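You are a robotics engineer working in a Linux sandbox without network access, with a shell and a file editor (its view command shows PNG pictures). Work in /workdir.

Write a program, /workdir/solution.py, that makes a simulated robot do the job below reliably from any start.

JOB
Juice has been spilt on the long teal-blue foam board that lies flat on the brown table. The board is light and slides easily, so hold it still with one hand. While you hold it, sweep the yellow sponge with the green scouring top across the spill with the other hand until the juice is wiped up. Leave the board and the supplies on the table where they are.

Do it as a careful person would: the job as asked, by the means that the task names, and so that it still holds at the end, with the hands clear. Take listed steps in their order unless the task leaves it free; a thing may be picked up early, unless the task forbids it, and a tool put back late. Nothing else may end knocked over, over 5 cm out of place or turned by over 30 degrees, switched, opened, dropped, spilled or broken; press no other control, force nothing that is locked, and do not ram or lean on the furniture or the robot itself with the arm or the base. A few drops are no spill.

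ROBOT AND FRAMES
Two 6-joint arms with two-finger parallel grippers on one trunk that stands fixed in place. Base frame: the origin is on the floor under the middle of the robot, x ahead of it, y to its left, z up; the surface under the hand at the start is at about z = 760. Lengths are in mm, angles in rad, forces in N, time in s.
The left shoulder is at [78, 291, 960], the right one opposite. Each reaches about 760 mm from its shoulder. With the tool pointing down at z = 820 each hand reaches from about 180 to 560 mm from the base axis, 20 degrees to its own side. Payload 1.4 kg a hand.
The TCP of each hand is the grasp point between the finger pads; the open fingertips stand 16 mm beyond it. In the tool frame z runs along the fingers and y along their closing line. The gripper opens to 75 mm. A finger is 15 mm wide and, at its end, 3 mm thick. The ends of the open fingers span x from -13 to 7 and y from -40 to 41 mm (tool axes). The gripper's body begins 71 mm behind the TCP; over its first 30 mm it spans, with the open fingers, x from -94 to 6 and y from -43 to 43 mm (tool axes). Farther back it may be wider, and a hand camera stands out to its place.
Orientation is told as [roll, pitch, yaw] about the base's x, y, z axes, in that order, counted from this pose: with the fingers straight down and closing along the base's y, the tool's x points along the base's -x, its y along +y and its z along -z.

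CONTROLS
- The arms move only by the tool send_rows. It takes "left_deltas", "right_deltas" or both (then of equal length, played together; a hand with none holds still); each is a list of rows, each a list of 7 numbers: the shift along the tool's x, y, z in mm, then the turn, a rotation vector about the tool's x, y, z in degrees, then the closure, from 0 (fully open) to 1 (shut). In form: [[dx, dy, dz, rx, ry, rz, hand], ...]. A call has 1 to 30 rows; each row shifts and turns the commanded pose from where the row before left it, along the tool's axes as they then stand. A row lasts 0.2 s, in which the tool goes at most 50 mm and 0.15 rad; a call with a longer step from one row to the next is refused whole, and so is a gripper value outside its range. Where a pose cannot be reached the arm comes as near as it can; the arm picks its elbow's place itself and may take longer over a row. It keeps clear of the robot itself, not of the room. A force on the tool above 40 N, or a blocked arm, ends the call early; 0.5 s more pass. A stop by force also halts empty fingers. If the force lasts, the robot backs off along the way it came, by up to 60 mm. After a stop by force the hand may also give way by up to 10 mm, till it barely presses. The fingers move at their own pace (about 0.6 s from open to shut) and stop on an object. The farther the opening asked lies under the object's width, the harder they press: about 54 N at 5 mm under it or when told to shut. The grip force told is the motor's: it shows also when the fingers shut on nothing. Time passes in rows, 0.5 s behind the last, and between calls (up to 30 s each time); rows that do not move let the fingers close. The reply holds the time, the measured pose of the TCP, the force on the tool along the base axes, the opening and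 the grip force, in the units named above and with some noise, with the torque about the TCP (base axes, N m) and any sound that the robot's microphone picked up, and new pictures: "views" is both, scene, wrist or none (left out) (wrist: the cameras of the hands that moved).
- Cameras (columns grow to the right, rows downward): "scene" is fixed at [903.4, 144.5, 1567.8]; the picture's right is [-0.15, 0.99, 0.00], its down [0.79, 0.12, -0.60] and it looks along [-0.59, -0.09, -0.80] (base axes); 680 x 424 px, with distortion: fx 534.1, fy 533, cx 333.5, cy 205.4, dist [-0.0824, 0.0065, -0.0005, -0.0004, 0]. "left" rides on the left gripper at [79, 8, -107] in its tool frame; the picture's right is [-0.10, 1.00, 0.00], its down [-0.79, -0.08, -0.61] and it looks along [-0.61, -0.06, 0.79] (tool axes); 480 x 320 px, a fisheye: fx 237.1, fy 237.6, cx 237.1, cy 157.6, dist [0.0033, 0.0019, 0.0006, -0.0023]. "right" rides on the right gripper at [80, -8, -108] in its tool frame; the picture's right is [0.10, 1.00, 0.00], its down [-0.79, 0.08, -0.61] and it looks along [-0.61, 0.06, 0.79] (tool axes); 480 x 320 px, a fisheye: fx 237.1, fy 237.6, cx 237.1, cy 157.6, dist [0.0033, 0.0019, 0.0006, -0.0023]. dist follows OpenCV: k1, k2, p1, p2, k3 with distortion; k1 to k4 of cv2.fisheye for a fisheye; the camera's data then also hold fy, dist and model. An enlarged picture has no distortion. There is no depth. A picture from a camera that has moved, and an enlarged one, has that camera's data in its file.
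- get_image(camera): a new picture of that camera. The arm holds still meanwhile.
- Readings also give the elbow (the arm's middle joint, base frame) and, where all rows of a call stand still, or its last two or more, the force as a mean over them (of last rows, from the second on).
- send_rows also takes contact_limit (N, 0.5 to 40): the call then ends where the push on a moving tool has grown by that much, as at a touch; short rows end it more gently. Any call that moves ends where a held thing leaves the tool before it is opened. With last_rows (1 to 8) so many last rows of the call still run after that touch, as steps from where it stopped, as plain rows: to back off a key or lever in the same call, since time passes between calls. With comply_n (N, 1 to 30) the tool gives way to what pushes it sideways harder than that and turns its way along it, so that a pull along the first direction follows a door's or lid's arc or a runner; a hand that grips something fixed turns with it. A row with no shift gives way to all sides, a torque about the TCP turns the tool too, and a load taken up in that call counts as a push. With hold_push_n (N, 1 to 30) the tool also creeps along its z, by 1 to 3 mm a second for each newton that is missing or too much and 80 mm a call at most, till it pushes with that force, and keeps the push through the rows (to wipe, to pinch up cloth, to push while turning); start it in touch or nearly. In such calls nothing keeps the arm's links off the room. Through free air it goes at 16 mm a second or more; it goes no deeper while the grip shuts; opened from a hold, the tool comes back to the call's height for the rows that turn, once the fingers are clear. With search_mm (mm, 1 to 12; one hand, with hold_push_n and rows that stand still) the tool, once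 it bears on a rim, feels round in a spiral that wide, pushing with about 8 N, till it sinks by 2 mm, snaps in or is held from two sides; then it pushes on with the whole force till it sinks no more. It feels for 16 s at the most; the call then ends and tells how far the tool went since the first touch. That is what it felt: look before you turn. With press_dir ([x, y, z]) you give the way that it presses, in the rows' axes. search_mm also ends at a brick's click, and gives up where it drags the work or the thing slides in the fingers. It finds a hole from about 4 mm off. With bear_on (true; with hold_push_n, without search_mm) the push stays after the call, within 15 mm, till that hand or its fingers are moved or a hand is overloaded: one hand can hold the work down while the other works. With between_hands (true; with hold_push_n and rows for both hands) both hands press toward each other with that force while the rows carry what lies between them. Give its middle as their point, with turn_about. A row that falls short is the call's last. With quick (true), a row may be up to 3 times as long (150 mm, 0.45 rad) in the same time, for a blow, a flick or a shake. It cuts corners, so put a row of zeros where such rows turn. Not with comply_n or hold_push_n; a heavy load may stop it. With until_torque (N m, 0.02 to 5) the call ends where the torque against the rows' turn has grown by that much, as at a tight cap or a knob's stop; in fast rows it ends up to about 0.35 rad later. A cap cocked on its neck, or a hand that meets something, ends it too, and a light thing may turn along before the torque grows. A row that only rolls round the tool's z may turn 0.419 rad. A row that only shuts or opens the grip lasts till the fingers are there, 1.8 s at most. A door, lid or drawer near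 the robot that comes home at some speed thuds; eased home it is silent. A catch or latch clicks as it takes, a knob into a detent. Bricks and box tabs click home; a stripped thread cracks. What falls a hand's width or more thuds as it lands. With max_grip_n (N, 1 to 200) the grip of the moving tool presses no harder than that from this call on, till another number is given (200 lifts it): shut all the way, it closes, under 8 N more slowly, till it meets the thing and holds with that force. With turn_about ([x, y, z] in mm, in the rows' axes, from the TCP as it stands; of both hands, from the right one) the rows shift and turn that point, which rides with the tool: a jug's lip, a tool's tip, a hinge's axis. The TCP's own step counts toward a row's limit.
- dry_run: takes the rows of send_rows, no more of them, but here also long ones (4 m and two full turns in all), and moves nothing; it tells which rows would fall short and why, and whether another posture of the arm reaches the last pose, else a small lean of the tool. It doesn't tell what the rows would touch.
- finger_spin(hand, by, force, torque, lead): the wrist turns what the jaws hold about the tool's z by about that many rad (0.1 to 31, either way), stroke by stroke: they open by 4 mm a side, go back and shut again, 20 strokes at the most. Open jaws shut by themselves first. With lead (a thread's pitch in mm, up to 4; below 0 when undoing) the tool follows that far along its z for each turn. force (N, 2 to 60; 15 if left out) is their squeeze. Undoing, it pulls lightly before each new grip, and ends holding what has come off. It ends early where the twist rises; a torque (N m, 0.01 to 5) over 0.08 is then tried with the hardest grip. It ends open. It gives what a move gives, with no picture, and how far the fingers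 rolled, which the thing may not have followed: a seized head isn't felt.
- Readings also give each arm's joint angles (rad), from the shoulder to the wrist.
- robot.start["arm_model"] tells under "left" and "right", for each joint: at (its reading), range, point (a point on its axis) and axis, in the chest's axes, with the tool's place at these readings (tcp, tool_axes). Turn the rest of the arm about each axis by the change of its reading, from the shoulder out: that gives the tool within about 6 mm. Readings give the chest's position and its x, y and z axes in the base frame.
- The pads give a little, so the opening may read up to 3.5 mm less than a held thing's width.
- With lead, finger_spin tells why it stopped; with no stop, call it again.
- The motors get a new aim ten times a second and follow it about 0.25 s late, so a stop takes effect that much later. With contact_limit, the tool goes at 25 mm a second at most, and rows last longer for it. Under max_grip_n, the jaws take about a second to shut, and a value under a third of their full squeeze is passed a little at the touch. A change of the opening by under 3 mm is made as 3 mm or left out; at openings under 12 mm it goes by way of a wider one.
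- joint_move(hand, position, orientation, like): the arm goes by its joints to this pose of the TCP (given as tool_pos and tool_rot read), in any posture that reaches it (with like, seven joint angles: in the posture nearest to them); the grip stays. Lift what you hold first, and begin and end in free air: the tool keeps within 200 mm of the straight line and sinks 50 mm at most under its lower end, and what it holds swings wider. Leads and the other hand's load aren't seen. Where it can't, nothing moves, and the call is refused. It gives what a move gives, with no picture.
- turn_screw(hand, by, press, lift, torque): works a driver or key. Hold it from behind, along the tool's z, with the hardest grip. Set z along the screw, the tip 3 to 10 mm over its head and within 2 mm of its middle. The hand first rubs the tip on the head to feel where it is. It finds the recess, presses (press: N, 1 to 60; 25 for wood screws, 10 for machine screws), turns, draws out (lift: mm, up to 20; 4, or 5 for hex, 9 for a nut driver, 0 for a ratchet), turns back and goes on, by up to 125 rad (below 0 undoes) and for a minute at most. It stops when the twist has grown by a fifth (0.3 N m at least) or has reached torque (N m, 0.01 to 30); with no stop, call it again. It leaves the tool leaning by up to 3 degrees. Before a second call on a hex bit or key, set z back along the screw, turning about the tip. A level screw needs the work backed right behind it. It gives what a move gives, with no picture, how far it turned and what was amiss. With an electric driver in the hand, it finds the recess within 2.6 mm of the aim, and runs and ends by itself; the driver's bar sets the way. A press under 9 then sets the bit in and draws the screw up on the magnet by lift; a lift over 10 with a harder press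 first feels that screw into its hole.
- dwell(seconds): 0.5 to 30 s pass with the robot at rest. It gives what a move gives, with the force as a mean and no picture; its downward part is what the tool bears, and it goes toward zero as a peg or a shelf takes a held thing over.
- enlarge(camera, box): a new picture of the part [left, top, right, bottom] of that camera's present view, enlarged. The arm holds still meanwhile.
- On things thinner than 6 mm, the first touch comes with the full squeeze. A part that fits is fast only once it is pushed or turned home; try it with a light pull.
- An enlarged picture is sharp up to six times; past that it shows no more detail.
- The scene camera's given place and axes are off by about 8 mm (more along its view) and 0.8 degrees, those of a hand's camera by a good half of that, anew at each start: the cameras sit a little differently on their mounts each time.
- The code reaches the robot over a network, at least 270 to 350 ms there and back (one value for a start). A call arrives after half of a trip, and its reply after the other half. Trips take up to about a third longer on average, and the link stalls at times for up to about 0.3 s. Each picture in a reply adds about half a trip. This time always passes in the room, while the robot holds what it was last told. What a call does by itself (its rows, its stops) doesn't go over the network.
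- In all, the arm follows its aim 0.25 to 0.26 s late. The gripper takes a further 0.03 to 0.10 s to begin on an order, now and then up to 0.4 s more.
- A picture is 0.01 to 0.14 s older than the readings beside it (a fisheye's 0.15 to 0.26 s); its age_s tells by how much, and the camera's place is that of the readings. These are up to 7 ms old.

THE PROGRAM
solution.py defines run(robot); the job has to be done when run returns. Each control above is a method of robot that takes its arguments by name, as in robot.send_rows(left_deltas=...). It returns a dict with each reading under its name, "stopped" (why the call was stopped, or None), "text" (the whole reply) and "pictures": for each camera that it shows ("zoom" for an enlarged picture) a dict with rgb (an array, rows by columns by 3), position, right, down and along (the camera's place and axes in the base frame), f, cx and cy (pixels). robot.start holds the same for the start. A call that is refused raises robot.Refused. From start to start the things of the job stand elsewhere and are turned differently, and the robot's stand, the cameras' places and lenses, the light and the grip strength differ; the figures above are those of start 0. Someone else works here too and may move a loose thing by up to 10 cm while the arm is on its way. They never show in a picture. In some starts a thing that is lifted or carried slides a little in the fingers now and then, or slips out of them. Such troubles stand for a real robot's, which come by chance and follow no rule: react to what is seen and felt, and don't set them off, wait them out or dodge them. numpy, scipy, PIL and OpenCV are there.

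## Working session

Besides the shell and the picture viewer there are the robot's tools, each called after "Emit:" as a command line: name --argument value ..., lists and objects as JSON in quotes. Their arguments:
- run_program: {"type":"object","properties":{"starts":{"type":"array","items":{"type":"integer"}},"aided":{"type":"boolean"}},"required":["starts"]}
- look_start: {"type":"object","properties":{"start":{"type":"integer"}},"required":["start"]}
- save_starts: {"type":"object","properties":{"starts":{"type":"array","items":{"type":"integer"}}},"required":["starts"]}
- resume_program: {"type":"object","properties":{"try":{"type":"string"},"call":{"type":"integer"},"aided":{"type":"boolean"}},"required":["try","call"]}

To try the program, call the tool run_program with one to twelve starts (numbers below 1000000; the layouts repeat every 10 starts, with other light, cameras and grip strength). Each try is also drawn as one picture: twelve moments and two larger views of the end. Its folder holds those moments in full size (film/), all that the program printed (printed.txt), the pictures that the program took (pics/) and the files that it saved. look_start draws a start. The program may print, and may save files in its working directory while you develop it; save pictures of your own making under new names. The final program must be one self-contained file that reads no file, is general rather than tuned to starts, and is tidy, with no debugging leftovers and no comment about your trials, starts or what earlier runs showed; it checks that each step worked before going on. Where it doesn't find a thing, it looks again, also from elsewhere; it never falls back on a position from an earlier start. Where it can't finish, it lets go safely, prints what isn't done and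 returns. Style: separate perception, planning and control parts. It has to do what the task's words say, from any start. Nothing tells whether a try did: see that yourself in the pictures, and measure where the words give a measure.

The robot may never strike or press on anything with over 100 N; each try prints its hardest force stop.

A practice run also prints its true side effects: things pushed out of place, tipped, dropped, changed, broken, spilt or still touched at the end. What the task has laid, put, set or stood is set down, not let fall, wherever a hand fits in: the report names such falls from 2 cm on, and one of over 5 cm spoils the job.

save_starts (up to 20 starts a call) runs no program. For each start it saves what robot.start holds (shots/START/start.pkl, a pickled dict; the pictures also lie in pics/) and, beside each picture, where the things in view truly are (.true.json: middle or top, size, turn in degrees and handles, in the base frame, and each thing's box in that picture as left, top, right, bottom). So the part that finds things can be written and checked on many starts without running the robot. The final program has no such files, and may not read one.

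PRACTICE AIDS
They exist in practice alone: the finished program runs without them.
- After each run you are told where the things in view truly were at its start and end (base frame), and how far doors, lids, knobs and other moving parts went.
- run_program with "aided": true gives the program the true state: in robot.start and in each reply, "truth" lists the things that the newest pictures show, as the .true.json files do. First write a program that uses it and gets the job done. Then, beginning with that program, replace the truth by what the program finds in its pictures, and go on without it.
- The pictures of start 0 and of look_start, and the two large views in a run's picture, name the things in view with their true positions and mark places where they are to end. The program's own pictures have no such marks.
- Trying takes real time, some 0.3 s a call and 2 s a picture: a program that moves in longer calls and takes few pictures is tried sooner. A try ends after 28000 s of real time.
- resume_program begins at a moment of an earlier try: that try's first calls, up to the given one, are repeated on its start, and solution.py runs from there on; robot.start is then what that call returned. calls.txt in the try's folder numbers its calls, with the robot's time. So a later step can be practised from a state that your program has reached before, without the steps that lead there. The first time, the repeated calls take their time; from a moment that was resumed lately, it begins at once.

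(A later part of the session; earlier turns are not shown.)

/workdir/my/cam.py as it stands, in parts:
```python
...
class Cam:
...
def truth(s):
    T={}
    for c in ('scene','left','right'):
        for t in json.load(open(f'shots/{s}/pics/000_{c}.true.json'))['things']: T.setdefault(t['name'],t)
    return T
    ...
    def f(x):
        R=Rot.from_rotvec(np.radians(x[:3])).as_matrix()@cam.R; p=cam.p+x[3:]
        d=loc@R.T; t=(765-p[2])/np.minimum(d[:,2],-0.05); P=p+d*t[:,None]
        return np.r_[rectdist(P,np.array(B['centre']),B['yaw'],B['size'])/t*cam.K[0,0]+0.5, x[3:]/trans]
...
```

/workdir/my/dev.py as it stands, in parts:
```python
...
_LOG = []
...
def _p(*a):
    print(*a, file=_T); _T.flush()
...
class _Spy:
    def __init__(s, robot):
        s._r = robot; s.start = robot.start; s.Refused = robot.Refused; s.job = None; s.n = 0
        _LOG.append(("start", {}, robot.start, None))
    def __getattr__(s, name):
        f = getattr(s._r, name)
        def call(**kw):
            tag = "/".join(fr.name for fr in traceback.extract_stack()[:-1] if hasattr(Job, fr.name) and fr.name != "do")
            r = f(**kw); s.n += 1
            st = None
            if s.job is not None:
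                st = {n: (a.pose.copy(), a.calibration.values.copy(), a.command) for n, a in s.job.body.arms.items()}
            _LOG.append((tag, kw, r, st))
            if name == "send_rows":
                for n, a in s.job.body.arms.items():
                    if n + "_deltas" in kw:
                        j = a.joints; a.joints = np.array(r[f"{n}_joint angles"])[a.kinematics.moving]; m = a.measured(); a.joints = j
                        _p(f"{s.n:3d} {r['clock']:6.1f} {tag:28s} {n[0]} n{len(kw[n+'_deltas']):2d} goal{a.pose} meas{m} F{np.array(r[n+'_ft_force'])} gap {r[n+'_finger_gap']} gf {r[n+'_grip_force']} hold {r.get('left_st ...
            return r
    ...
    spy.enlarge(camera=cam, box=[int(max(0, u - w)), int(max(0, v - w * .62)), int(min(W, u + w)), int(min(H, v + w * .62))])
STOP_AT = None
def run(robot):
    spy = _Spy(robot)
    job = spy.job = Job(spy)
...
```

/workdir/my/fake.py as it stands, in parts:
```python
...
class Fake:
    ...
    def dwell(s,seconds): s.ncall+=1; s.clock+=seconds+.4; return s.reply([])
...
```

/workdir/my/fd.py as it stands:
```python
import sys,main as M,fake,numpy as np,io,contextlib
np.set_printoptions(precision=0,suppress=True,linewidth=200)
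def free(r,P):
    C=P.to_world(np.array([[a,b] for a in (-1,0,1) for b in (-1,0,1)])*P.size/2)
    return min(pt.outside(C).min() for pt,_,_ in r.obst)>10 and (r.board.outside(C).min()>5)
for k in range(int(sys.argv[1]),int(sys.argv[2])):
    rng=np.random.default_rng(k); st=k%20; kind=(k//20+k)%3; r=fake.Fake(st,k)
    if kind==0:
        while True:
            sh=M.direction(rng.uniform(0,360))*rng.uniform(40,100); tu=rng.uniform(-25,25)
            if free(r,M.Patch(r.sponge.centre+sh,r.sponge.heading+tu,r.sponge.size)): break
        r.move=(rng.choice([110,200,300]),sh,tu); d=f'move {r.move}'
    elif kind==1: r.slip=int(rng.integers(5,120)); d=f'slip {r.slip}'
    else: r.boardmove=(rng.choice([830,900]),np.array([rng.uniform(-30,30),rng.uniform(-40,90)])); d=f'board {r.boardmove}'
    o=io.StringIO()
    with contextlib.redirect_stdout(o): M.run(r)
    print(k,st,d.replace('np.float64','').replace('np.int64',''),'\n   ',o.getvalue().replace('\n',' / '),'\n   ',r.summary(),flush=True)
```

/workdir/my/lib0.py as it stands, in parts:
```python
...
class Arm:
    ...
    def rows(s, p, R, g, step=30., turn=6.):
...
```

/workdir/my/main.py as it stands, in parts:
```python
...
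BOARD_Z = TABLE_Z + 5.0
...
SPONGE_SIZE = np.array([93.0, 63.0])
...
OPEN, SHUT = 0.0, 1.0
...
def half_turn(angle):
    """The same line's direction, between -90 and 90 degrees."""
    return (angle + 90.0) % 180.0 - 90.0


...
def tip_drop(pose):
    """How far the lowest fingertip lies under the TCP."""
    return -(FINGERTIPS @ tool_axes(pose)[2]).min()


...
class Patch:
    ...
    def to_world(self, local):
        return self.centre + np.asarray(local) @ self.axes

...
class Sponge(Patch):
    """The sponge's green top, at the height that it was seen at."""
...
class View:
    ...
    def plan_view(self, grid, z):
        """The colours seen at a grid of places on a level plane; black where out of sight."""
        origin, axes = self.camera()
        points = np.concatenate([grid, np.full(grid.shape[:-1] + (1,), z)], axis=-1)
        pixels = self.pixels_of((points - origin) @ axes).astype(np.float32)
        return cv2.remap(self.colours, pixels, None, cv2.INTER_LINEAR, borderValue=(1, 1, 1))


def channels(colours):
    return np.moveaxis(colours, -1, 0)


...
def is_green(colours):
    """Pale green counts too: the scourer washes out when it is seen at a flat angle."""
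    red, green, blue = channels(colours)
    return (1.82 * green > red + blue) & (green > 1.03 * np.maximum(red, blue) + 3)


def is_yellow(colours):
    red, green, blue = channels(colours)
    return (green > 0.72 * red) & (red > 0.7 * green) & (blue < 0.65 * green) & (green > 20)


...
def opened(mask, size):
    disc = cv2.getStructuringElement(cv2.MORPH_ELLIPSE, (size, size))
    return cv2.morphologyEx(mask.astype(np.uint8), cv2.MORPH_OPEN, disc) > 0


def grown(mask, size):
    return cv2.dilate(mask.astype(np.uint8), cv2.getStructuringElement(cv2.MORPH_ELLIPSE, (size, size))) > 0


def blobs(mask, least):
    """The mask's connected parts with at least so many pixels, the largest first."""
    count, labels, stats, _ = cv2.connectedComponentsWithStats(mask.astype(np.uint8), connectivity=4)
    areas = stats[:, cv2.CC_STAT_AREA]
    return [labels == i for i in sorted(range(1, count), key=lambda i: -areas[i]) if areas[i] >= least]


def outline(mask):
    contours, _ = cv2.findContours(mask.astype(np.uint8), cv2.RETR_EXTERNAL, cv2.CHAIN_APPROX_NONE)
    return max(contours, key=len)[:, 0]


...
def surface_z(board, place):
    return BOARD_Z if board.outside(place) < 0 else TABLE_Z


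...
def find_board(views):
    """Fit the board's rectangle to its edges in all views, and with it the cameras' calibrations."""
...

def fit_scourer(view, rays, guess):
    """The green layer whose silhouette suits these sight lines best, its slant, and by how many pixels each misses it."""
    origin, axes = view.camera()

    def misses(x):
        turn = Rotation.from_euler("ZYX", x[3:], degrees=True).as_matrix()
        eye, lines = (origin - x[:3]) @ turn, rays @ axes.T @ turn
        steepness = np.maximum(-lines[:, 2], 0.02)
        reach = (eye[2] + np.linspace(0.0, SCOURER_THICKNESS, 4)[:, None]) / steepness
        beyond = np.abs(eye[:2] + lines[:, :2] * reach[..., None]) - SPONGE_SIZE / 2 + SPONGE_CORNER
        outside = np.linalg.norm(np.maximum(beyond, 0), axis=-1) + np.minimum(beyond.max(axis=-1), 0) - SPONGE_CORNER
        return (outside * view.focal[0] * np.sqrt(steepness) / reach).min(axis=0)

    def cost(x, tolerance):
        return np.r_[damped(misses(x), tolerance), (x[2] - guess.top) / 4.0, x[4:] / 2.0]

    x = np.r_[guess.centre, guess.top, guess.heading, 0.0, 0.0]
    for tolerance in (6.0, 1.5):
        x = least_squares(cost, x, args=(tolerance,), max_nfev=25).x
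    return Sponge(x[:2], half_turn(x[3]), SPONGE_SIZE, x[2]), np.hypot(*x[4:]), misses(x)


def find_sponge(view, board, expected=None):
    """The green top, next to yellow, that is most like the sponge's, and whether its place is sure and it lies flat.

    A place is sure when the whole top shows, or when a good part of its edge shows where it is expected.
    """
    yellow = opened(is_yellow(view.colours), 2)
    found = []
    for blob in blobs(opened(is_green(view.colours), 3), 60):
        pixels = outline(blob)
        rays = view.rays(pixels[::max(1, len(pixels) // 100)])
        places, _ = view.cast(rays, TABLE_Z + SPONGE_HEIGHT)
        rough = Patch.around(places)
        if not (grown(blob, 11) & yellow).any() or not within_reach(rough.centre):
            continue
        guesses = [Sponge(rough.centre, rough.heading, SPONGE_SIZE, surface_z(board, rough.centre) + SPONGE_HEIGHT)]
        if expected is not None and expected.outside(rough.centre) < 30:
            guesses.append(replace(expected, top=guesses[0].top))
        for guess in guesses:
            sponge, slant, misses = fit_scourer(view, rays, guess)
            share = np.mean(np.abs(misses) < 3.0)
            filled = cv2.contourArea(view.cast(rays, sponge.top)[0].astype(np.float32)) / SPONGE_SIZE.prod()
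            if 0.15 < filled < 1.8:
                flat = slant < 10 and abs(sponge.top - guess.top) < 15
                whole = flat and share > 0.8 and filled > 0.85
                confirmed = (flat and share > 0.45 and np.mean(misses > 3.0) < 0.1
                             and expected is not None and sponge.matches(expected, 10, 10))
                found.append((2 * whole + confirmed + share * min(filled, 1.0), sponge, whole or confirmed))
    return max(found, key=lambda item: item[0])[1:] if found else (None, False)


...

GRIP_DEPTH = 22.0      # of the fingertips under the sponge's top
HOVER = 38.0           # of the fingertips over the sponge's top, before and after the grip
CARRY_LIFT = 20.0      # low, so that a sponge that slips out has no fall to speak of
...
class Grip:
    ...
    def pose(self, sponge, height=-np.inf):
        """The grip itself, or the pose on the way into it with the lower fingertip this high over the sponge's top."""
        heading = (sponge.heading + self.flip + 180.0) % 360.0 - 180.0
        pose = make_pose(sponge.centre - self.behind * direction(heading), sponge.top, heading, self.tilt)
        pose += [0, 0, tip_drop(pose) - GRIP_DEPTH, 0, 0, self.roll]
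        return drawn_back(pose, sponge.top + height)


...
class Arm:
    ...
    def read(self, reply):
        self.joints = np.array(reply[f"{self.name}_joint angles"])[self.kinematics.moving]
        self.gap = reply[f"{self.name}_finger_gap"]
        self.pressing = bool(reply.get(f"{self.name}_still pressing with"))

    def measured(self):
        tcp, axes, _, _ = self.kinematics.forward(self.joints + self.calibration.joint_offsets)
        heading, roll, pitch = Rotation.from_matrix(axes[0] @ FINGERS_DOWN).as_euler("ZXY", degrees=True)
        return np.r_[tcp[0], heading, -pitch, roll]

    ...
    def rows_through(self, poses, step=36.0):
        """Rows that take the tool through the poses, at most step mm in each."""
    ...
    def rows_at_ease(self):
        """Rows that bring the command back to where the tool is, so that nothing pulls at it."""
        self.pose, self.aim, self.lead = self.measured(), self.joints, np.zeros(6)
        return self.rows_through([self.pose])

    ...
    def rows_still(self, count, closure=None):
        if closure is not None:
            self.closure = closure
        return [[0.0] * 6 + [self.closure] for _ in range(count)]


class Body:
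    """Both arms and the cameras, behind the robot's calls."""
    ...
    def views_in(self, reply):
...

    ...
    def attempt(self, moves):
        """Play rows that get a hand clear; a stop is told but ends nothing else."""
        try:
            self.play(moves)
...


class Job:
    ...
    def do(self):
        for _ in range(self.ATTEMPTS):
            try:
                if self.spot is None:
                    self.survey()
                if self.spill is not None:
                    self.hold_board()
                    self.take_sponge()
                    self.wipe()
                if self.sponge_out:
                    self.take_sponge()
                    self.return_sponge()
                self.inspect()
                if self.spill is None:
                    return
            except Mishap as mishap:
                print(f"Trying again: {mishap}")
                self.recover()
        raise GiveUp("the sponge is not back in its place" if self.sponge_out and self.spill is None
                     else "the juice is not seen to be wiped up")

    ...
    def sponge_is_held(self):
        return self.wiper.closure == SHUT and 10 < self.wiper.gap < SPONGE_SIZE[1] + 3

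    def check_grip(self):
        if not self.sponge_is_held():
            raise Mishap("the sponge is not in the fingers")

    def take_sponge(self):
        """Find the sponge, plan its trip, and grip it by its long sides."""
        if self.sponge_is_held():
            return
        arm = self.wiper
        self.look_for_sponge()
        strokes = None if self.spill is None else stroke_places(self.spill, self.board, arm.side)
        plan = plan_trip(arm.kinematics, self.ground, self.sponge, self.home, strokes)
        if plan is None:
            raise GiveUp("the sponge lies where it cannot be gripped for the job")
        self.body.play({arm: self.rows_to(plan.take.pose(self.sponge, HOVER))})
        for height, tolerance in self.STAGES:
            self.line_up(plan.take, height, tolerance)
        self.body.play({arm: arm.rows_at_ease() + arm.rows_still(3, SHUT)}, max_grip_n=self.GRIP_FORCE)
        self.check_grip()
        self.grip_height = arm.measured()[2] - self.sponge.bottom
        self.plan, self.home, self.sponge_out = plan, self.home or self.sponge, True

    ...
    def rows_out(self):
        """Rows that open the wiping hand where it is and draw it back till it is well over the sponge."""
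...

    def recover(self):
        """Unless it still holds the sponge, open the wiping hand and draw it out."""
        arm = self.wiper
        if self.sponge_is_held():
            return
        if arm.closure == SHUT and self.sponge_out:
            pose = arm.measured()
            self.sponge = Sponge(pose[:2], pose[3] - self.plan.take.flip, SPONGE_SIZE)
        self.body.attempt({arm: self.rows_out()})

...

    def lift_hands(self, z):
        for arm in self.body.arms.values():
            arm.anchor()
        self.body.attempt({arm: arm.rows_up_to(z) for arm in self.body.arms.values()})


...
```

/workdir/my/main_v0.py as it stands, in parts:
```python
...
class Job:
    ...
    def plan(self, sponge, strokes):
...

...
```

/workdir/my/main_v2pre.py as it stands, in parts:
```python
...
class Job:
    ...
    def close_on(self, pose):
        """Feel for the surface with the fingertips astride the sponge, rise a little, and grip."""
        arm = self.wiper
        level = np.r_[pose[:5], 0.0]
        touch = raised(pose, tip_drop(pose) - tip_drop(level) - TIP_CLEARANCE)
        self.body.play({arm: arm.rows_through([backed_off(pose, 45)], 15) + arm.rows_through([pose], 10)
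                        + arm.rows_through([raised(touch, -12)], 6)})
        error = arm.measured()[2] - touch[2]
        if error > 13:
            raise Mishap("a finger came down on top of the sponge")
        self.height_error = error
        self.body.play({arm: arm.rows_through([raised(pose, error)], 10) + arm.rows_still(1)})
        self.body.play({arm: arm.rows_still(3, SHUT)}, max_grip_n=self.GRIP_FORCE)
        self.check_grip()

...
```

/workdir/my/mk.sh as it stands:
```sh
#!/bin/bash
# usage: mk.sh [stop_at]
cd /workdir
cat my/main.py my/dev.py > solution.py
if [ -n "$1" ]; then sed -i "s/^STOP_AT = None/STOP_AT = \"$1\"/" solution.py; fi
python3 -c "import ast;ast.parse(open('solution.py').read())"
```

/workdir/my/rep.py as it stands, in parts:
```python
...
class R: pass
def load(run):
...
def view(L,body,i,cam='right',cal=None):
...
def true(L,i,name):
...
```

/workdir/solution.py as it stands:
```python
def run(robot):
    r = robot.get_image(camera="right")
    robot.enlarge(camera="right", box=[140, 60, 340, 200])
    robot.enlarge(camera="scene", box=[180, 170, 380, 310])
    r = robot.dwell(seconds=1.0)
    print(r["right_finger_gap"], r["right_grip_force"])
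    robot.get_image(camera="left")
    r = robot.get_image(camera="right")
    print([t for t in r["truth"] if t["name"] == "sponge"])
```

View /workdir/my/a.png

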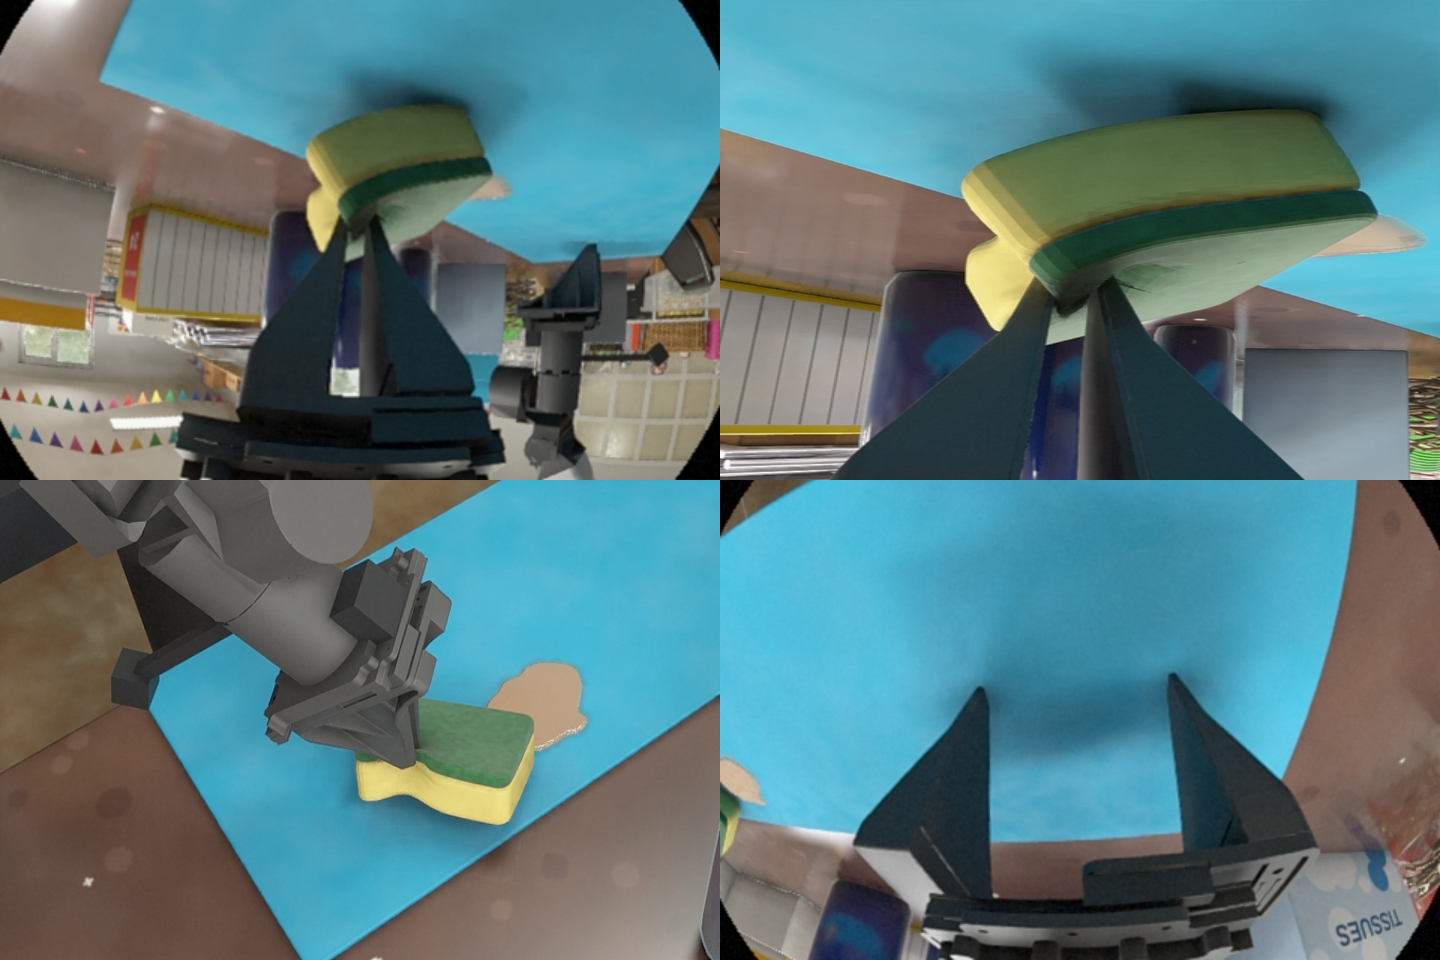

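```bash
cd /workdir; export OMP_NUM_THREADS=1
cat > my/c24.py <<'E'
from rep import *
import glob,sys,re
def meas(L,b,i):
    a=b.arms['right']; a.read(L[i][2]); a.calibration.values=L[i][3]['right'][1]; return a.measured()
for run in sorted(sum((glob.glob(f'/workdir/runs/{x}*') for x in sys.argv[1:]),[])):
    L,b=load(run.split('/')[-1])
    idx=[i for i,(tag,kw,r,st) in enumerate(L) if 'right_deltas' in kw and kw['right_deltas'][-1][-1]==1]
    if not idx: continue
    i=idx[0]; tr=open(run+'/trace.txt').read().split('\n'); k=[n for n,l in enumerate(tr) if l.startswith(f'{i:3d} ')][0]
    top=float(re.search(r'top=np.float64\(([\d.]+)',tr[k-1]).group(1))
    p0,p1=meas(L,b,i-1),meas(L,b,i); lev=lambda p: p[2]-M.tip_drop(np.r_[p[:5],0])
    o=f"{run[14:]:12s} tilt {p1[4]:3.0f} roll {p1[5]:3.0f} top {top:.0f} depth {top-lev(p0):4.1f} -> {top-lev(p1):4.1f} move {(p1-p0)[:3]} Fz {L[i-1][2]['right_ft_force'][2]:4.1f} {L[i][2]['right_ft_force'][2]:4.1f} gaps {L[i][2]['right_finger_gap']:.0f} {L[idx[1]][2]['right_finger_gap']:.0f} | wipe tips"
    for j in idx:
        if L[j][0]=='wipe': p=meas(L,b,j); o+=f" {p[2]-M.tip_drop(p)-765:4.1f} ({L[j][2]['right_ft_force'][2]:.0f}N)"
    print(o)
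E
python3 my/c24.py 008 009; python3 - <<'E'
import json
print([t for t in json.load(open('/workdir/shots/4/pics/000_scene.true.json'))['things'] if t['name']=='sponge'])
E
```

```text
008_start0   tilt  43 roll   9 top 794 depth 21.5 -> 17.4 move [2.9 2.3 4. ] Fz  0.7  0.9 gaps 32 28 | wipe tips 18.0 (1N)  8.2 (10N) 16.0 (1N)
008_start11  tilt  42 roll  -5 top 788 depth 22.4 -> 20.3 move [ 1.6 -0.6  2. ] Fz  1.8  0.2 gaps 36 33 | wipe tips 10.5 (-0N)  8.2 (5N) 10.5 (1N)
008_start12  tilt  34 roll   0 top 794 depth 25.6 -> 22.9 move [1.4 1.7 2.8] Fz  1.0  1.5 gaps 39 38 | wipe tips  7.4 (2N)  5.0 (5N)  8.1 (1N)
008_start13  tilt  30 roll   0 top 793 depth 20.0 -> 16.7 move [ 2.5 -0.8  3.3] Fz  2.2  1.5 gaps 31 29 | wipe tips 14.3 (2N) 11.0 (5N) 13.2 (2N)
008_start14  tilt  38 roll   9 top 793 depth 22.1 -> 19.5 move [1.2 2.3 2.5] Fz  0.8  0.7 gaps 33 31 | wipe tips 14.2 (1N)  5.8 (9N) 12.2 (2N)
008_start15  tilt  30 roll  -1 top 795 depth 22.0 -> 18.9 move [-1.1 -0.9  3.1] Fz  1.6  1.0 gaps 29 27 | wipe tips 13.1 (3N)  7.9 (8N) 13.0 (3N)
008_start16  tilt  34 roll   0 top 793 depth 19.7 -> 16.3 move [ 2.  -1.4  3.3] Fz  1.1  0.4 gaps 27 22 | wipe tips 18.3 (0N) 12.5 (9N) 17.9 (1N)
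008_start17  tilt  24 roll  -0 top 794 depth 20.1 -> 18.5 move [ 0.8 -1.1  1.6] Fz  0.6  1.9 gaps 34 32 | wipe tips 12.5 (3N)  8.0 (7N) 13.2 (2N)
008_start18  tilt  30 roll  -0 top 794 depth 20.6 -> 18.9 move [1.3 0.1 1.7] Fz  0.8  1.1 gaps 32 32 | wipe tips 12.7 (2N)  8.1 (6N) 12.4 (2N)
008_start19  tilt  43 roll   5 top 793 depth 21.3 -> 17.6 move [ 3.3 -0.5  3.6] Fz  0.5  1.0 gaps 33 31 | wipe tips 11.4 (0N)  7.0 (8N) 11.1 (0N)
008_start7   tilt  24 roll  -5 top 795 depth 21.4 -> 20.4 move [ 1.1 -0.7  1. ] Fz  1.6  1.0 gaps 36 34 | wipe tips 13.0 (2N)  7.9 (10N) 10.6 (2N)
009_start10  tilt  43 roll   9 top 798 depth 21.5 -> 19.1 move [2.  0.8 2.3] Fz  1.9  0.8 gaps 32 29 | wipe tips 17.7 (1N)  5.4 (14N) 15.0 (3N)
009_start20  tilt  43 roll   5 top 793 depth 21.5 -> 17.3 move [3.5 1.3 4.1] Fz  0.9  1.5 gaps 29 26 | wipe tips 18.5 (-0N)  6.0 (13N) 16.0 (1N)
009_start21  tilt  42 roll  -5 top 793 depth 22.5 -> 20.6 move [1.6 0.4 1.9] Fz  0.6  1.1 gaps 30 29 | wipe tips 16.1 (2N)  7.0 (11N) 14.2 (4N)
009_start22  tilt  35 roll   0 top 796 depth 20.2 -> 16.9 move [0.7 0.4 3.2] Fz  0.8  1.6 gaps 31 28 | wipe tips 17.7 (2N) 12.5 (7N) 17.5 (2N)
009_start23  tilt  34 roll   0 top 794 depth 24.0 -> 20.8 move [2.7 1.8 3.1] Fz  0.6  0.8 gaps 35 32 | wipe tips 12.6 (0N)  7.4 (7N) 12.6 (2N)
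009_start24  tilt  43 roll   9 top 796 depth 22.3 -> 18.1 move [ 3.1 -0.3  4.1] Fz  0.4  2.0 gaps 28 7 | wipe tips
009_start25  tilt  30 roll  -0 top 791 depth 21.8 -> 14.0 move [3.4 0.5 7.8] Fz -0.1  1.5 gaps 28 24 | wipe tips 16.2 (2N) 10.5 (6N) 15.3 (1N)
009_start26  tilt  38 roll   0 top 791 depth 21.8 -> 19.8 move [1.4 0.3 2. ] Fz  1.0  1.2 gaps 35 32 | wipe tips 11.5 (1N)  5.9 (9N) 11.1 (-0N)
009_start27  tilt  24 roll  -0 top 789 depth 21.5 -> 19.7 move [ 1.3 -1.2  1.8] Fz  1.0  0.6 gaps 36 34 | wipe tips  7.0 (1N)  5.3 (5N)  7.9 (1N)
009_start28  tilt  30 roll  -0 top 788 depth 22.9 -> 21.5 move [ 1.9 -0.2  1.5] Fz  1.0  1.2 gaps 31 29 | wipe tips  6.8 (2N)  3.0 (6N)  6.9 (2N)
009_start29  tilt  43 roll   9 top 797 depth 23.1 -> 17.7 move [3.  2.2 5.3] Fz  1.0  1.3 gaps 30 27 | wipe tips 18.5 (0N) 11.2 (9N) 15.1 (3N)
009_start34  tilt  43 roll   9 top 793 depth 20.4 -> 13.4 move [5.1 3.7 6.9] Fz  1.9  1.7 gaps 28 6 | wipe tips
[{'name': 'sponge', 'centre': [624.0, -29.0, 776.0], 'corners': [[575.0, -6.0, 789.0], [584.0, -65.0, 763.0], [673.0, -52.0, 763.0], [664.0, 7.0, 777.0]], 'top_z': 792.0, 'box': [325, 301, 397, 376]}]
```

```bash
cd /workdir; export OMP_NUM_THREADS=1
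python3 - <<'E'
p='my/main.py'; s=open(p).read()
def rep(a,b):
    global s
    assert s.count(a)==1,(s.count(a),a); s=s.replace(a,b)
rep('''    return (1.82 * green > red + blue) & (green > 1.03 * np.maximum(red, blue) + 3)


def is_yellow(colours):
    red, green, blue = channels(colours)
    return (green > 0.72 * red) & (red > 0.7 * green) & (blue < 0.65 * green) & (green > 20)
''','''    return (1.82 * green > red + blue) & (green > 1.03 * np.maximum(red, blue) + 3) & (red < 1.3 * blue + 2)


def is_yellow(colours):
    """Olive counts too: the foam takes that colour in the light off the board."""
    red, green, blue = channels(colours)
    return (green > 0.72 * red) & (red > 0.6 * green) & (red > 1.3 * blue) & (blue < 0.65 * green) & (green > 20)
''')
rep('''GRIP_DEPTH = 22.0      # of the fingertips under the sponge's top
''','''GRIP_DEPTH = 20.5      # of the fingertips under the sponge's top
ROLL_DEPTH = 0.3       # more for each degree of roll, which lifts one of the fingers
''')
rep('''tip_drop(pose) - GRIP_DEPTH, 0, 0, self.roll]''','''tip_drop(pose) - GRIP_DEPTH - ROLL_DEPTH * abs(self.roll), 0, 0, self.roll]''')
rep('''{arm: arm.rows_at_ease() + arm.rows_still(3, SHUT)}''','''{arm: arm.rows_still(3, SHUT)}''')
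rep('''        return self.wiper.closure == SHUT and 10 < self.wiper.gap < SPONGE_SIZE[1] + 3
''','''        """Whether the fingers have it by its two sides; by an edge alone it squashes much further."""
        return self.wiper.closure == SHUT and 15 < self.wiper.gap < SPONGE_SIZE[1] + 3
''')
rep('''"the sponge is not in the fingers"''','''"the sponge is not firmly in the fingers"''')
a=s.index('    def recover(self):'); b=s.index('    def lift_hands(self, z):')
s=s[:a]+'''    def let_go(self):
        """Set down whatever is between the wiping hand's fingers, open them and draw them out."""
        arm = self.wiper
        if arm.closure == SHUT and self.sponge_out:
            pose = arm.measured()
            self.sponge = Sponge(pose[:2], pose[3] - self.plan.take.flip, SPONGE_SIZE)
            if arm.gap > 3:
                down = np.r_[pose[:2], surface_z(self.board, pose[:2]) + self.grip_height - 6, pose[3:]]
                self.body.attempt({arm: arm.rows_at_ease() + arm.rows_through([down], 7)})
        self.body.attempt({arm: self.rows_out()})

    def clear_hands(self):
        """Let go of the sponge, if it is still held, and lift both hands off the work."""
        if self.wiper.closure == SHUT:
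            self.let_go()
        self.lift_hands(BOARD_Z + 140)

'''+s[b:]
rep('''                self.recover()
''','''                if not self.sponge_is_held():
                    self.let_go()
''')
open(p,'w').write(s)
E
cat > my/c21.py <<'E'
from rep import *
import glob,sys
ratios=[]
for run in sorted(sum((glob.glob(f'/workdir/runs/{x}*') for x in sys.argv[1:]),[])):
    L,b=load(run.split('/')[-1]); prev=None; o=[]
    for i,(tag,kw,r,st) in enumerate(L[:34]):
        if 'right' in r.get('pictures',{}) and ('sponge' in tag):
            v=view(L,b,i,cal=2); B=true(L,0,'teal foam board'); S=true(L,i,'sponge')
            sp,w=M.find_sponge(v,B,None if 'look' in tag else prev)
            o.append('None' if sp is None else f"{'' if w else '!!'}{np.linalg.norm(sp.centre-S.centre):.0f}/{M.half_turn(sp.heading-S.heading):.0f}/{sp.top-700:.0f}")
            if w:
                prev=sp; g=sp.to_world(np.stack(np.meshgrid(np.arange(-35,35,4.),np.arange(-22,22,4.)),-1)); c=v.plan_view(g,sp.top).reshape(-1,3)
                ratios.append(np.percentile((c[:,0]-2)/c[:,2],[50,95]))
    print(run[14:],*o)
print(np.percentile(ratios,[0,50,90,100],axis=0)*100)
E
python3 my/c21.py 008 009
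python3 - <<'E'
import sys; sys.path.insert(0,'/workdir/my')
from rep import *
from cam import truth
for s in range(20):
    st=pickle.load(open(f'/workdir/shots/{s}/start.pkl','rb')); r=R(); r.start=st; b=M.Body(r); vs=b.views_in(st); B=M.find_board(list(vs.values())); T=truth(s)['sponge']['centre'][:2]
    print(s,*[ f"{n}:"+('None' if sp is None else f"{int(w)}/{np.linalg.norm(sp.centre-T):.0f}") for n,v in vs.items() for sp,w in [M.find_sponge(v,B)]])
E
```

```text
008_start0 20/-2/99 11/-3/101 10/-2/99 9/-3/99 7/-3/98 10/-2/101
008_start10 13/-1/96 7/-2/99 6/-2/99 6/-2/99 3/-3/99 11/-1/96 7/-2/99 6/-2/99 5/-2/99 2/-3/99 11/-2/97 7/-1/99 8/-2/99 5/-2/99 3/-2/99 13/-1/96 7/-2/99 7/-2/99 5/-2/99 5/-1/99 11/-1/97
008_start11 7/-1/94 7/-2/92 6/-1/91 7/-2/90 9/-2/90 6/-1/92
008_start12 15/0/92 12/0/96 13/-0/96 13/0/95 13/0/95 11/0/95 11/-0/96
008_start13 13/0/91 4/-1/95 4/-1/94 4/-1/94 4/-1/93 4/-0/93 2/-0/96
008_start14 9/-2/96 4/-3/96 6/-3/95 6/-3/94 7/-3/94 7/-3/97
008_start15 9/-0/95 6/-0/95 4/0/94 4/0/94 5/-0/94 6/-0/96
008_start16 13/0/89 7/-0/94 6/-0/94 6/-0/93 5/0/93 5/1/94
008_start17 7/0/93 7/1/93 3/1/91 2/1/91 2/2/91 7/0/93
008_start18 5/-0/90 6/0/94 9/0/94 9/0/93 9/1/94 6/1/95
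008_start19 14/0/95 11/-1/96 11/-1/95 11/-1/95 9/-2/95 6/-1/96 10/-1/96
008_start7 14/-0/90 8/0/94 11/0/93 12/0/93 11/0/93 8/-1/94
009_start10 15/-2/96 7/-2/98 6/-2/99 5/-2/99 6/-2/98 3/-2/99 7/-2/99
009_start20 5/-1/95 5/-2/94 5/-2/93 6/-2/93 7/-2/93 6/-1/94
009_start21 12/0/92 12/-1/92 12/-1/92 11/-1/92 11/-1/93 11/-1/92 13/-1/93 10/-1/93
009_start22 24/-1/92 17/-1/96 16/-1/95 16/-1/96 16/-1/96 15/-1/96 15/-1/96
009_start23 9/-1/90 5/-1/95 5/-1/95 6/-1/94 6/-1/94 3/-1/96
009_start24 10/-2/96 3/-2/97 6/-2/96 7/-2/96 4/-3/96 6/-3/96 6/-1/101 4/-1/101 5/-2/103 4/-1/101 7/-0/101 6/-2/97 5/-1/101 6/-2/102 4/-2/101 7/-2/102
009_start25 7/-0/92 6/-0/93 8/0/94 7/-0/94 9/-0/93 9/-1/92 5/-1/95
009_start26 9/-0/88 7/-1/93 7/-1/92 7/-0/92 6/-0/92 4/0/92 5/-1/91 4/-0/93
009_start27 5/-1/89 7/-0/90 4/0/89 3/0/89 3/0/89 7/-1/91
009_start28 6/-1/89 6/-1/90 5/-0/89 5/-0/89 5/-1/88 5/-0/88 6/-0/90
009_start29 12/-0/95 10/-1/97 10/-1/97 10/-1/97 7/-2/97 9/-1/97
009_start34 9/-2/97 9/-2/96 13/-3/95 12/-2/93 12/-3/93 8/-2/101 5/-2/101 9/-2/102 6/-2/101 9/-2/102 5/-2/101 9/-2/102 5/-2/101 8/-2/103 5/-1/101
[[ 84.4  87.5]
 [100.9 103.3]
 [107.7 109.4]
 [117.2 134.9]]
0 scene:1/9 right:1/17 left:None
1 scene:1/7 right:0/8 left:1/15
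2 scene:1/2 right:1/9 left:0/10
3 scene:1/6 right:0/10 left:1/7
4 scene:1/4 right:1/11 left:None
5 scene:1/6 right:1/7 left:1/15
6 scene:0/3 right:0/10 left:1/8
7 scene:1/3 right:0/66 left:1/14
8 scene:1/5 right:1/12 left:0/15
9 scene:1/4 right:1/11 left:0/15
10 scene:0/4 right:1/10 left:0/12
11 scene:1/5 right:0/3 left:1/7
12 scene:1/11 right:1/11 left:0/9
13 scene:1/7 right:None left:0/3
14 scene:1/3 right:1/6 left:0/38
15 scene:1/5 right:1/4 left:0/9
16 scene:1/10 right:0/57 left:1/14
17 scene:1/3 right:0/27 left:1/15
18 scene:1/2 right:1/7 left:None
19 scene:1/0 right:1/8 left:0/66
```

```bash
cd /workdir; export OMP_NUM_THREADS=1
python3 - <<'E'
p='my/main.py'; s=open(p).read()
def rep(a,b):
    global s
    assert s.count(a)==1,(s.count(a),a); s=s.replace(a,b)
rep(''' + 3) & (red < 1.3 * blue + 2)
''',''' + 3)
''')
rep('''(red > 0.6 * green) & (red > 1.3 * blue) &''','''(red > 0.6 * green) & (red > 1.2 * blue) &''')
rep('''def fit_scourer(view, rays, guess):
''','''def green_tops(colours):
    """Green blobs, each without the olive foam under it, which is darker and warmer than the scourer."""
    red, _, blue = channels(colours)
    for blob in blobs(opened(is_green(colours), 3), 60):
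        scourer = blob & (blue >= np.percentile(blue[blob], 80))
        warmth = np.median(red[scourer] / blue[scourer])
        yield from blobs(opened(blob & (red < 1.3 * warmth * blue + 2), 3), 60)[:1]


def fit_scourer(view, rays, guess):
''')
rep('''    for blob in blobs(opened(is_green(view.colours), 3), 60):
        pixels = outline(blob)
''','''    for blob in green_tops(view.colours):
        pixels = outline(blob)
''')
open(p,'w').write(s)
E
python3 my/c21.py 008 009
cat > my/c25.py <<'E'
from rep import *
ims=[]
for run,idx in (('009_start24',(5,15,17,22)),('009_start34',(10,14,16,24)),('009_start22',(5,7,10,11))):
    L,b=load(run); row=[]
    for i in idx:
        if 'right' not in L[i][2]['pictures']: i=5
        v=view(L,b,i); im=(255*(L[i][2]['pictures']['right']['rgb']/255)**.6).astype(np.uint8).copy()
        im=cv2.resize(im,None,fx=2,fy=2)
        for g in M.green_tops(v.colours):
            g=cv2.resize(g.astype(np.uint8),None,fx=2,fy=2,interpolation=0)>0; im[M.grown(g,3)&~g]=(255,0,0)
        row.append(im[60:400,280:680])
    ims.append(np.hstack(row))
cv2.imwrite('my/a.png',np.vstack(ims)[...,::-1])
E
python3 my/c25.py
```

```text
008_start0 21/-2/99 11/-3/101 10/-2/99 9/-3/99 7/-3/98 10/-2/101
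008_start10 13/-1/96 7/-2/99 6/-2/99 5/-2/99 3/-3/99 11/-1/97 7/-2/99 6/-2/99 5/-2/99 2/-3/99 11/-2/97 7/-1/99 7/-2/99 5/-2/99 3/-2/99 12/-1/97 7/-2/99 6/-2/99 5/-2/99 4/-1/99 11/-0/97
008_start11 7/-1/94 7/-2/92 6/-1/91 7/-2/90 9/-2/90 6/-1/92
008_start12 15/0/91 12/0/96 13/-0/96 13/0/95 13/-0/95 11/0/95 11/-0/96
008_start13 13/0/92 4/-1/95 4/-1/94 4/-0/94 4/-1/93 4/-0/93 2/-0/96
008_start14 9/-2/96 4/-3/96 6/-3/95 6/-3/94 7/-3/94 7/-3/97
008_start15 9/-0/95 6/0/95 4/0/94 4/0/94 5/-0/94 6/-1/96
008_start16 12/0/90 6/-0/94 6/-0/94 6/-0/93 5/0/93 5/1/94
008_start17 7/0/93 7/1/93 3/1/91 2/1/91 2/2/91 7/0/93
008_start18 5/-0/90 6/0/94 8/0/93 9/0/93 9/1/94 6/1/95
008_start19 14/0/95 11/-1/96 11/-1/95 11/-1/95 8/-1/95 6/-1/96 10/-1/96
008_start7 14/0/91 8/-0/94 10/-0/93 12/0/93 11/0/93 8/-1/94
009_start10 14/-2/96 7/-2/98 6/-2/99 5/-2/99 5/-2/98 2/-2/99 7/-2/99
009_start20 5/-1/95 5/-2/94 6/-2/93 6/-2/93 7/-2/93 6/-1/94
009_start21 12/0/92 12/-1/92 12/-1/92 11/-1/92 11/-1/93 11/-1/92 13/-2/93 10/-1/93
009_start22 24/-1/92 16/-1/96 16/-1/96 16/-1/96 16/-1/96 15/-1/96 15/-1/96
009_start23 8/-1/90 5/-2/95 6/-1/94 6/-1/94 6/-1/94 3/-1/96
009_start24 10/-2/96 3/-2/97 6/-3/96 7/-2/96 5/-3/96 6/-3/96 7/-1/101 4/-1/101 5/-2/102 4/-1/101 7/-0/101 6/-2/97 5/-1/101 7/-2/102 4/-1/101 7/-2/102
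009_start25 6/0/92 6/-0/94 7/-0/94 7/-0/95 8/-0/93 11/-2/91 6/-1/95
009_start26 9/-0/88 7/-1/93 7/-1/92 7/-1/92 6/-0/92 4/0/92 5/-1/91 4/-0/93
009_start27 5/-2/90 7/-0/90 4/0/89 3/-0/89 3/0/89 7/-1/91
009_start28 6/-2/89 6/-1/90 5/-0/89 5/-0/89 5/-1/88 5/-0/88 6/-0/90
009_start29 12/-0/95 10/-1/97 10/-1/97 10/-1/97 7/-2/97 9/-1/97
009_start34 9/-2/97 9/-2/96 13/-3/95 12/-2/93 12/-3/93 8/-2/101 5/-2/101 9/-2/101 6/-2/101 9/-2/102 5/-2/101 9/-2/102 5/-2/101 8/-2/103 5/-1/101
[[ 84.4  87.5]
 [100.9 103.3]
 [107.7 109.4]
 [117.6 136.2]]
```

View /workdir/my/a.png

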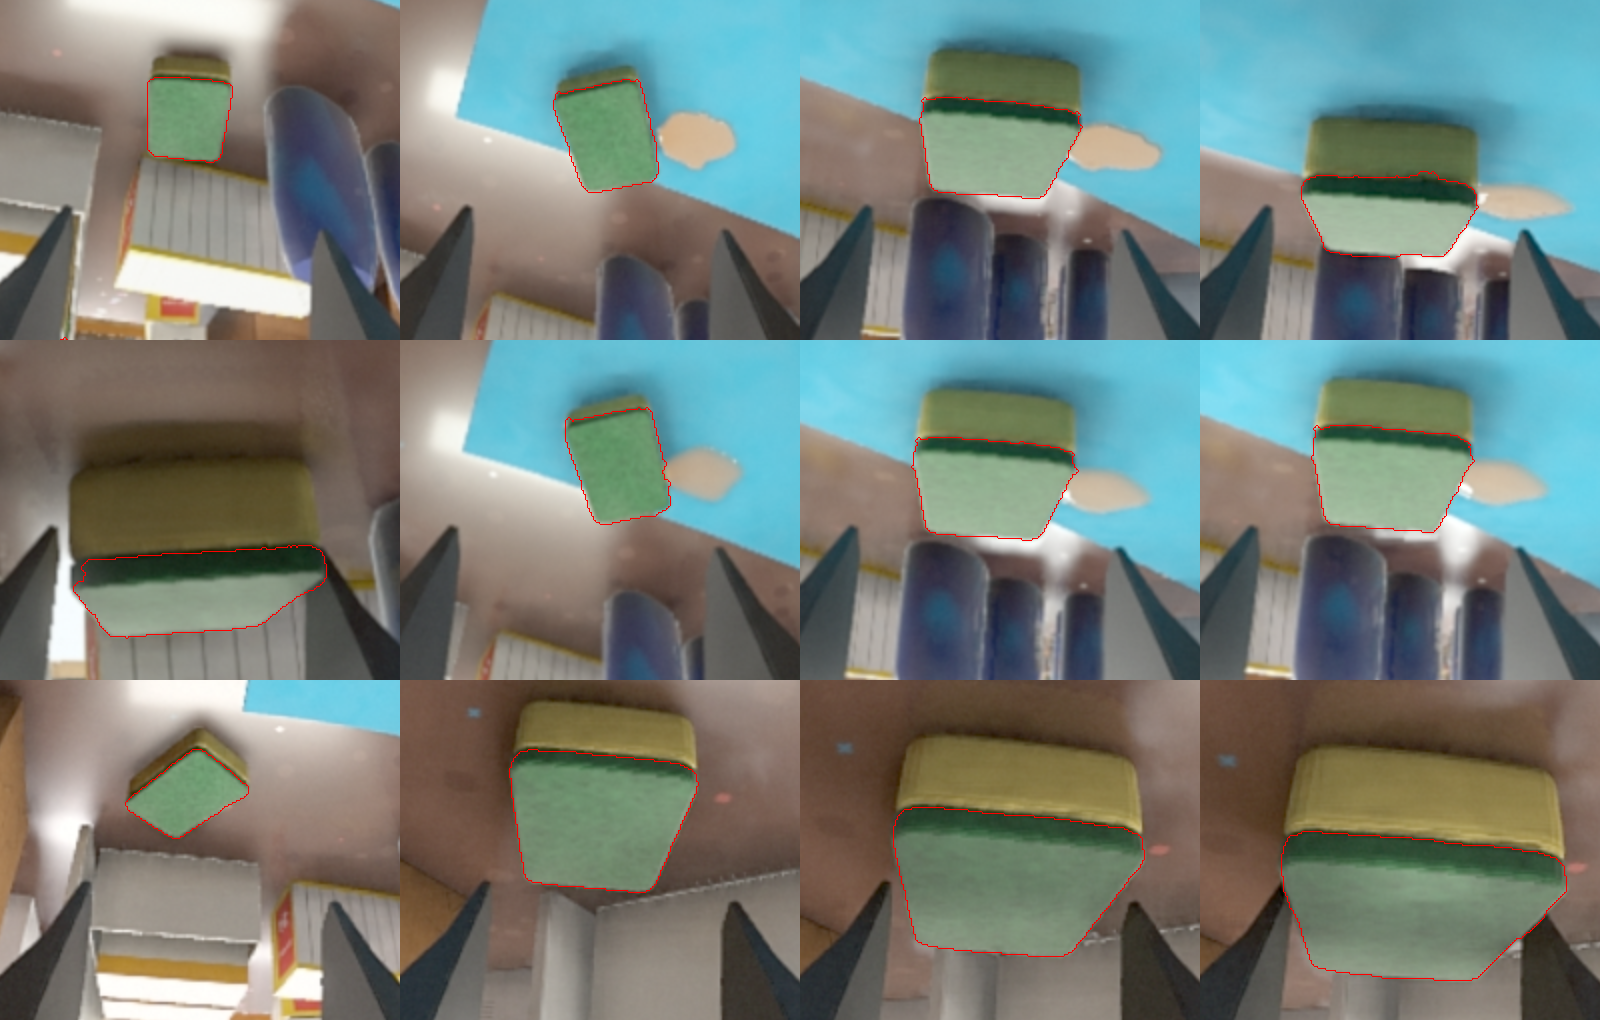

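```bash
cd /workdir; export OMP_NUM_THREADS=1
python3 - <<'E'
p='my/dev.py'; s=open(p).read()
s=s.replace('''            r = f(**kw); s.n += 1
''','''            rows = kw.get("right_deltas") or []
            if s.loose is not None and rows and rows[-1][-1] == 1 and "max_grip_n" not in kw:
                s.loose -= len(rows)
            if s.loose is not None and s.loose <= 0:
                f(**dict(kw, right_deltas=rows[:len(rows) + s.loose])); s.loose = None
                f(right_deltas=[[0.0] * 7] * 4 + [[0, 0, -18.0, 0, 0, 0, 0]] * 3 + [[0.0] * 6 + [1]] * 6)
                r = dict(s._r.dwell(seconds=1.5), stopped="test: set loose")
            else:
                r = f(**kw)
            s.n += 1
''')
s=s.replace('''        _LOG.append(("start", {}, robot.start, None))
''','''        _LOG.append(("start", {}, robot.start, None))
        s.loose = None
        x = [t["centre"][0] for t in robot.start.get("truth") or [] if t["name"] == "sponge"]
        if LOOSE and x and x[0] < 600:
            s.loose = 4 + int(abs(robot.start["right_tool_pos"][0]) * 10) % 125
            _p("set loose at row", s.loose)
''')
s=s.replace('STOP_AT = None\n','STOP_AT = None\nLOOSE = False\n')
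open(p,'w').write(s)
E
(timeout 300 python3 my/fake.py 0 4 6 2>&1 | grep -v look | cut -c1-260 > /tmp/f1.txt) &
(timeout 300 python3 my/fd.py 0 5 2>&1 | cut -c1-330 > /tmp/f2.txt) ; wait; cat /tmp/f1.txt /tmp/f2.txt
cp my/main.py my/main_v4.py; my/mk.sh; sed -i 's/^LOOSE = False/LOOSE = True/' solution.py
python3 - <<'E'
import pickle
for s in (1,2,3,5,6,7,8,11,12,13,15,16,17,18):
    st=pickle.load(open(f'/workdir/shots/{s}/start.pkl','rb')); print(s,4+int(abs(st["right_tool_pos"][0])*10)%125,end='; ')
E
grep -E "wipe|return" runs/009_start22/trace.txt | cut -c1-50
```

```text
    Plan(take=Grip(flip=0.0, tilt=42, roll=9, behind=22.5), wipe_heading=np.float64(35.65114446763538), leave=Grip(flip=0.0, tilt=42, roll=9, behind=22.5))
The juice is wiped up and the sponge is back in its place.
0 t66 calls20 pics15 passes4/5.9 back1/2 clear(16, 'obst0 ball10 right call17') arms99 trunk(1, 'r', 14, 16) ['grip [-21.  -2.] 0 z27', 'release -3']
    Plan(take=Grip(flip=0.0, tilt=42, roll=9, behind=22.5), wipe_heading=np.float64(41.181846363179325), leave=Grip(flip=0.0, tilt=42, roll=9, behind=22.5))
The juice is wiped up and the sponge is back in its place.
4 t66 calls20 pics15 passes4/6.0 back1/1 clear(13, 'obst0 ball10 right call17') arms91 trunk(25, 'l', 1, 5) ['grip [-21.  -1.] 0 z30', 'release -3']
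    Plan(take=Grip(flip=0.0, tilt=38, roll=0, behind=9.5), wipe_heading=np.float64(51.84052188377305), leave=Grip(flip=0.0, tilt=38, roll=0, behind=9.5))
The juice is wiped up and the sponge is back in its place.
6 t78 calls21 pics15 passes4/5.8 back2/-0 clear(8, 'obst4 ball4 right call5') arms77 trunk(7, 'r', 14, 16) ['grip [-8. -2.] -1 z25', 'release -3']
0 0 move ((110), array([-37., -43.]), -22.951323803190267) 
    Trying again: the sponge is no longer where it was seen / The juice is wiped up and the sponge is back in its place. /  
    t76 calls24 pics17 passes4/5.9 back1/0 clear(38, 'obst0 ball10 right call21') arms73 trunk(31, 'r', 9, 16) ['moved', 'grip [-6. -1.] -0 z29', 'release -3']
1 1 slip 59 
    Trying again: left the tool / The juice is wiped up and the sponge is back in its place. /  
    t101 calls31 pics20 passes6/8.1 back1/1 clear(27, 'obst4 ball2 right call29') arms70 trunk(-23, 'r', 16, 16) ['grip [-8.  1.] -0 z28', 'slip from 2', 'grip [-22.   0.] 0 z28', 'release -3']
2 2 board ((900), array([-12.,  66.])) 
    The juice is wiped up and the sponge is back in its place. /  
    t79 calls21 pics16 passes4/6.0 back2/1 clear(14, 'obst0 sponge call17') arms96 trunk(27, 'l', 1, 16) ['grip [-23.  -2.] -0 z33', 'release -3']
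3 3 move ((300), array([47., 28.]), 15.063723260319847) 
    The juice is wiped up and the sponge is back in its place. /  
    t73 calls21 pics16 passes6/6.0 back2/0 clear(48, 'obst4 ball4 right call6') arms63 trunk(12, 'r', 5, 16) ['moved', 'grip [-6. -4.] 0 z34', 'release -3']
4 4 slip 88 
    Trying again: left the tool / The juice is wiped up and the sponge is back in its place. /  
    t105 calls32 pics20 passes7/10.9 back1/1 clear(13, 'obst0 ball10 right call29') arms91 trunk(9, 'r', 18, 16) ['grip [-21.  -1.] 0 z30', 'slip from 2', 'grip [-21.  -1.] -0 z32', 'release -3']
1 116; 2 117; 3 128; 5 60; 6 9; 7 78; 8 5; 11 100; 12 95; 13 22; 15 91; 16 11; 17 117; 18 125;       plan_trip (1.0s) -> Plan(take=Grip(flip=0.0,
 13   38.0 wipe/carry                   r n24 goal
 14   44.9 wipe                         r n30 goal
 15   51.7 wipe                         r n30 goal
 16   57.7 wipe                         r n26 goal
 17   63.5 return_sponge/carry          r n24 goal
 18   65.1 return_sponge                r n 4 goal
 19   69.1 return_sponge                r n14 goal
```

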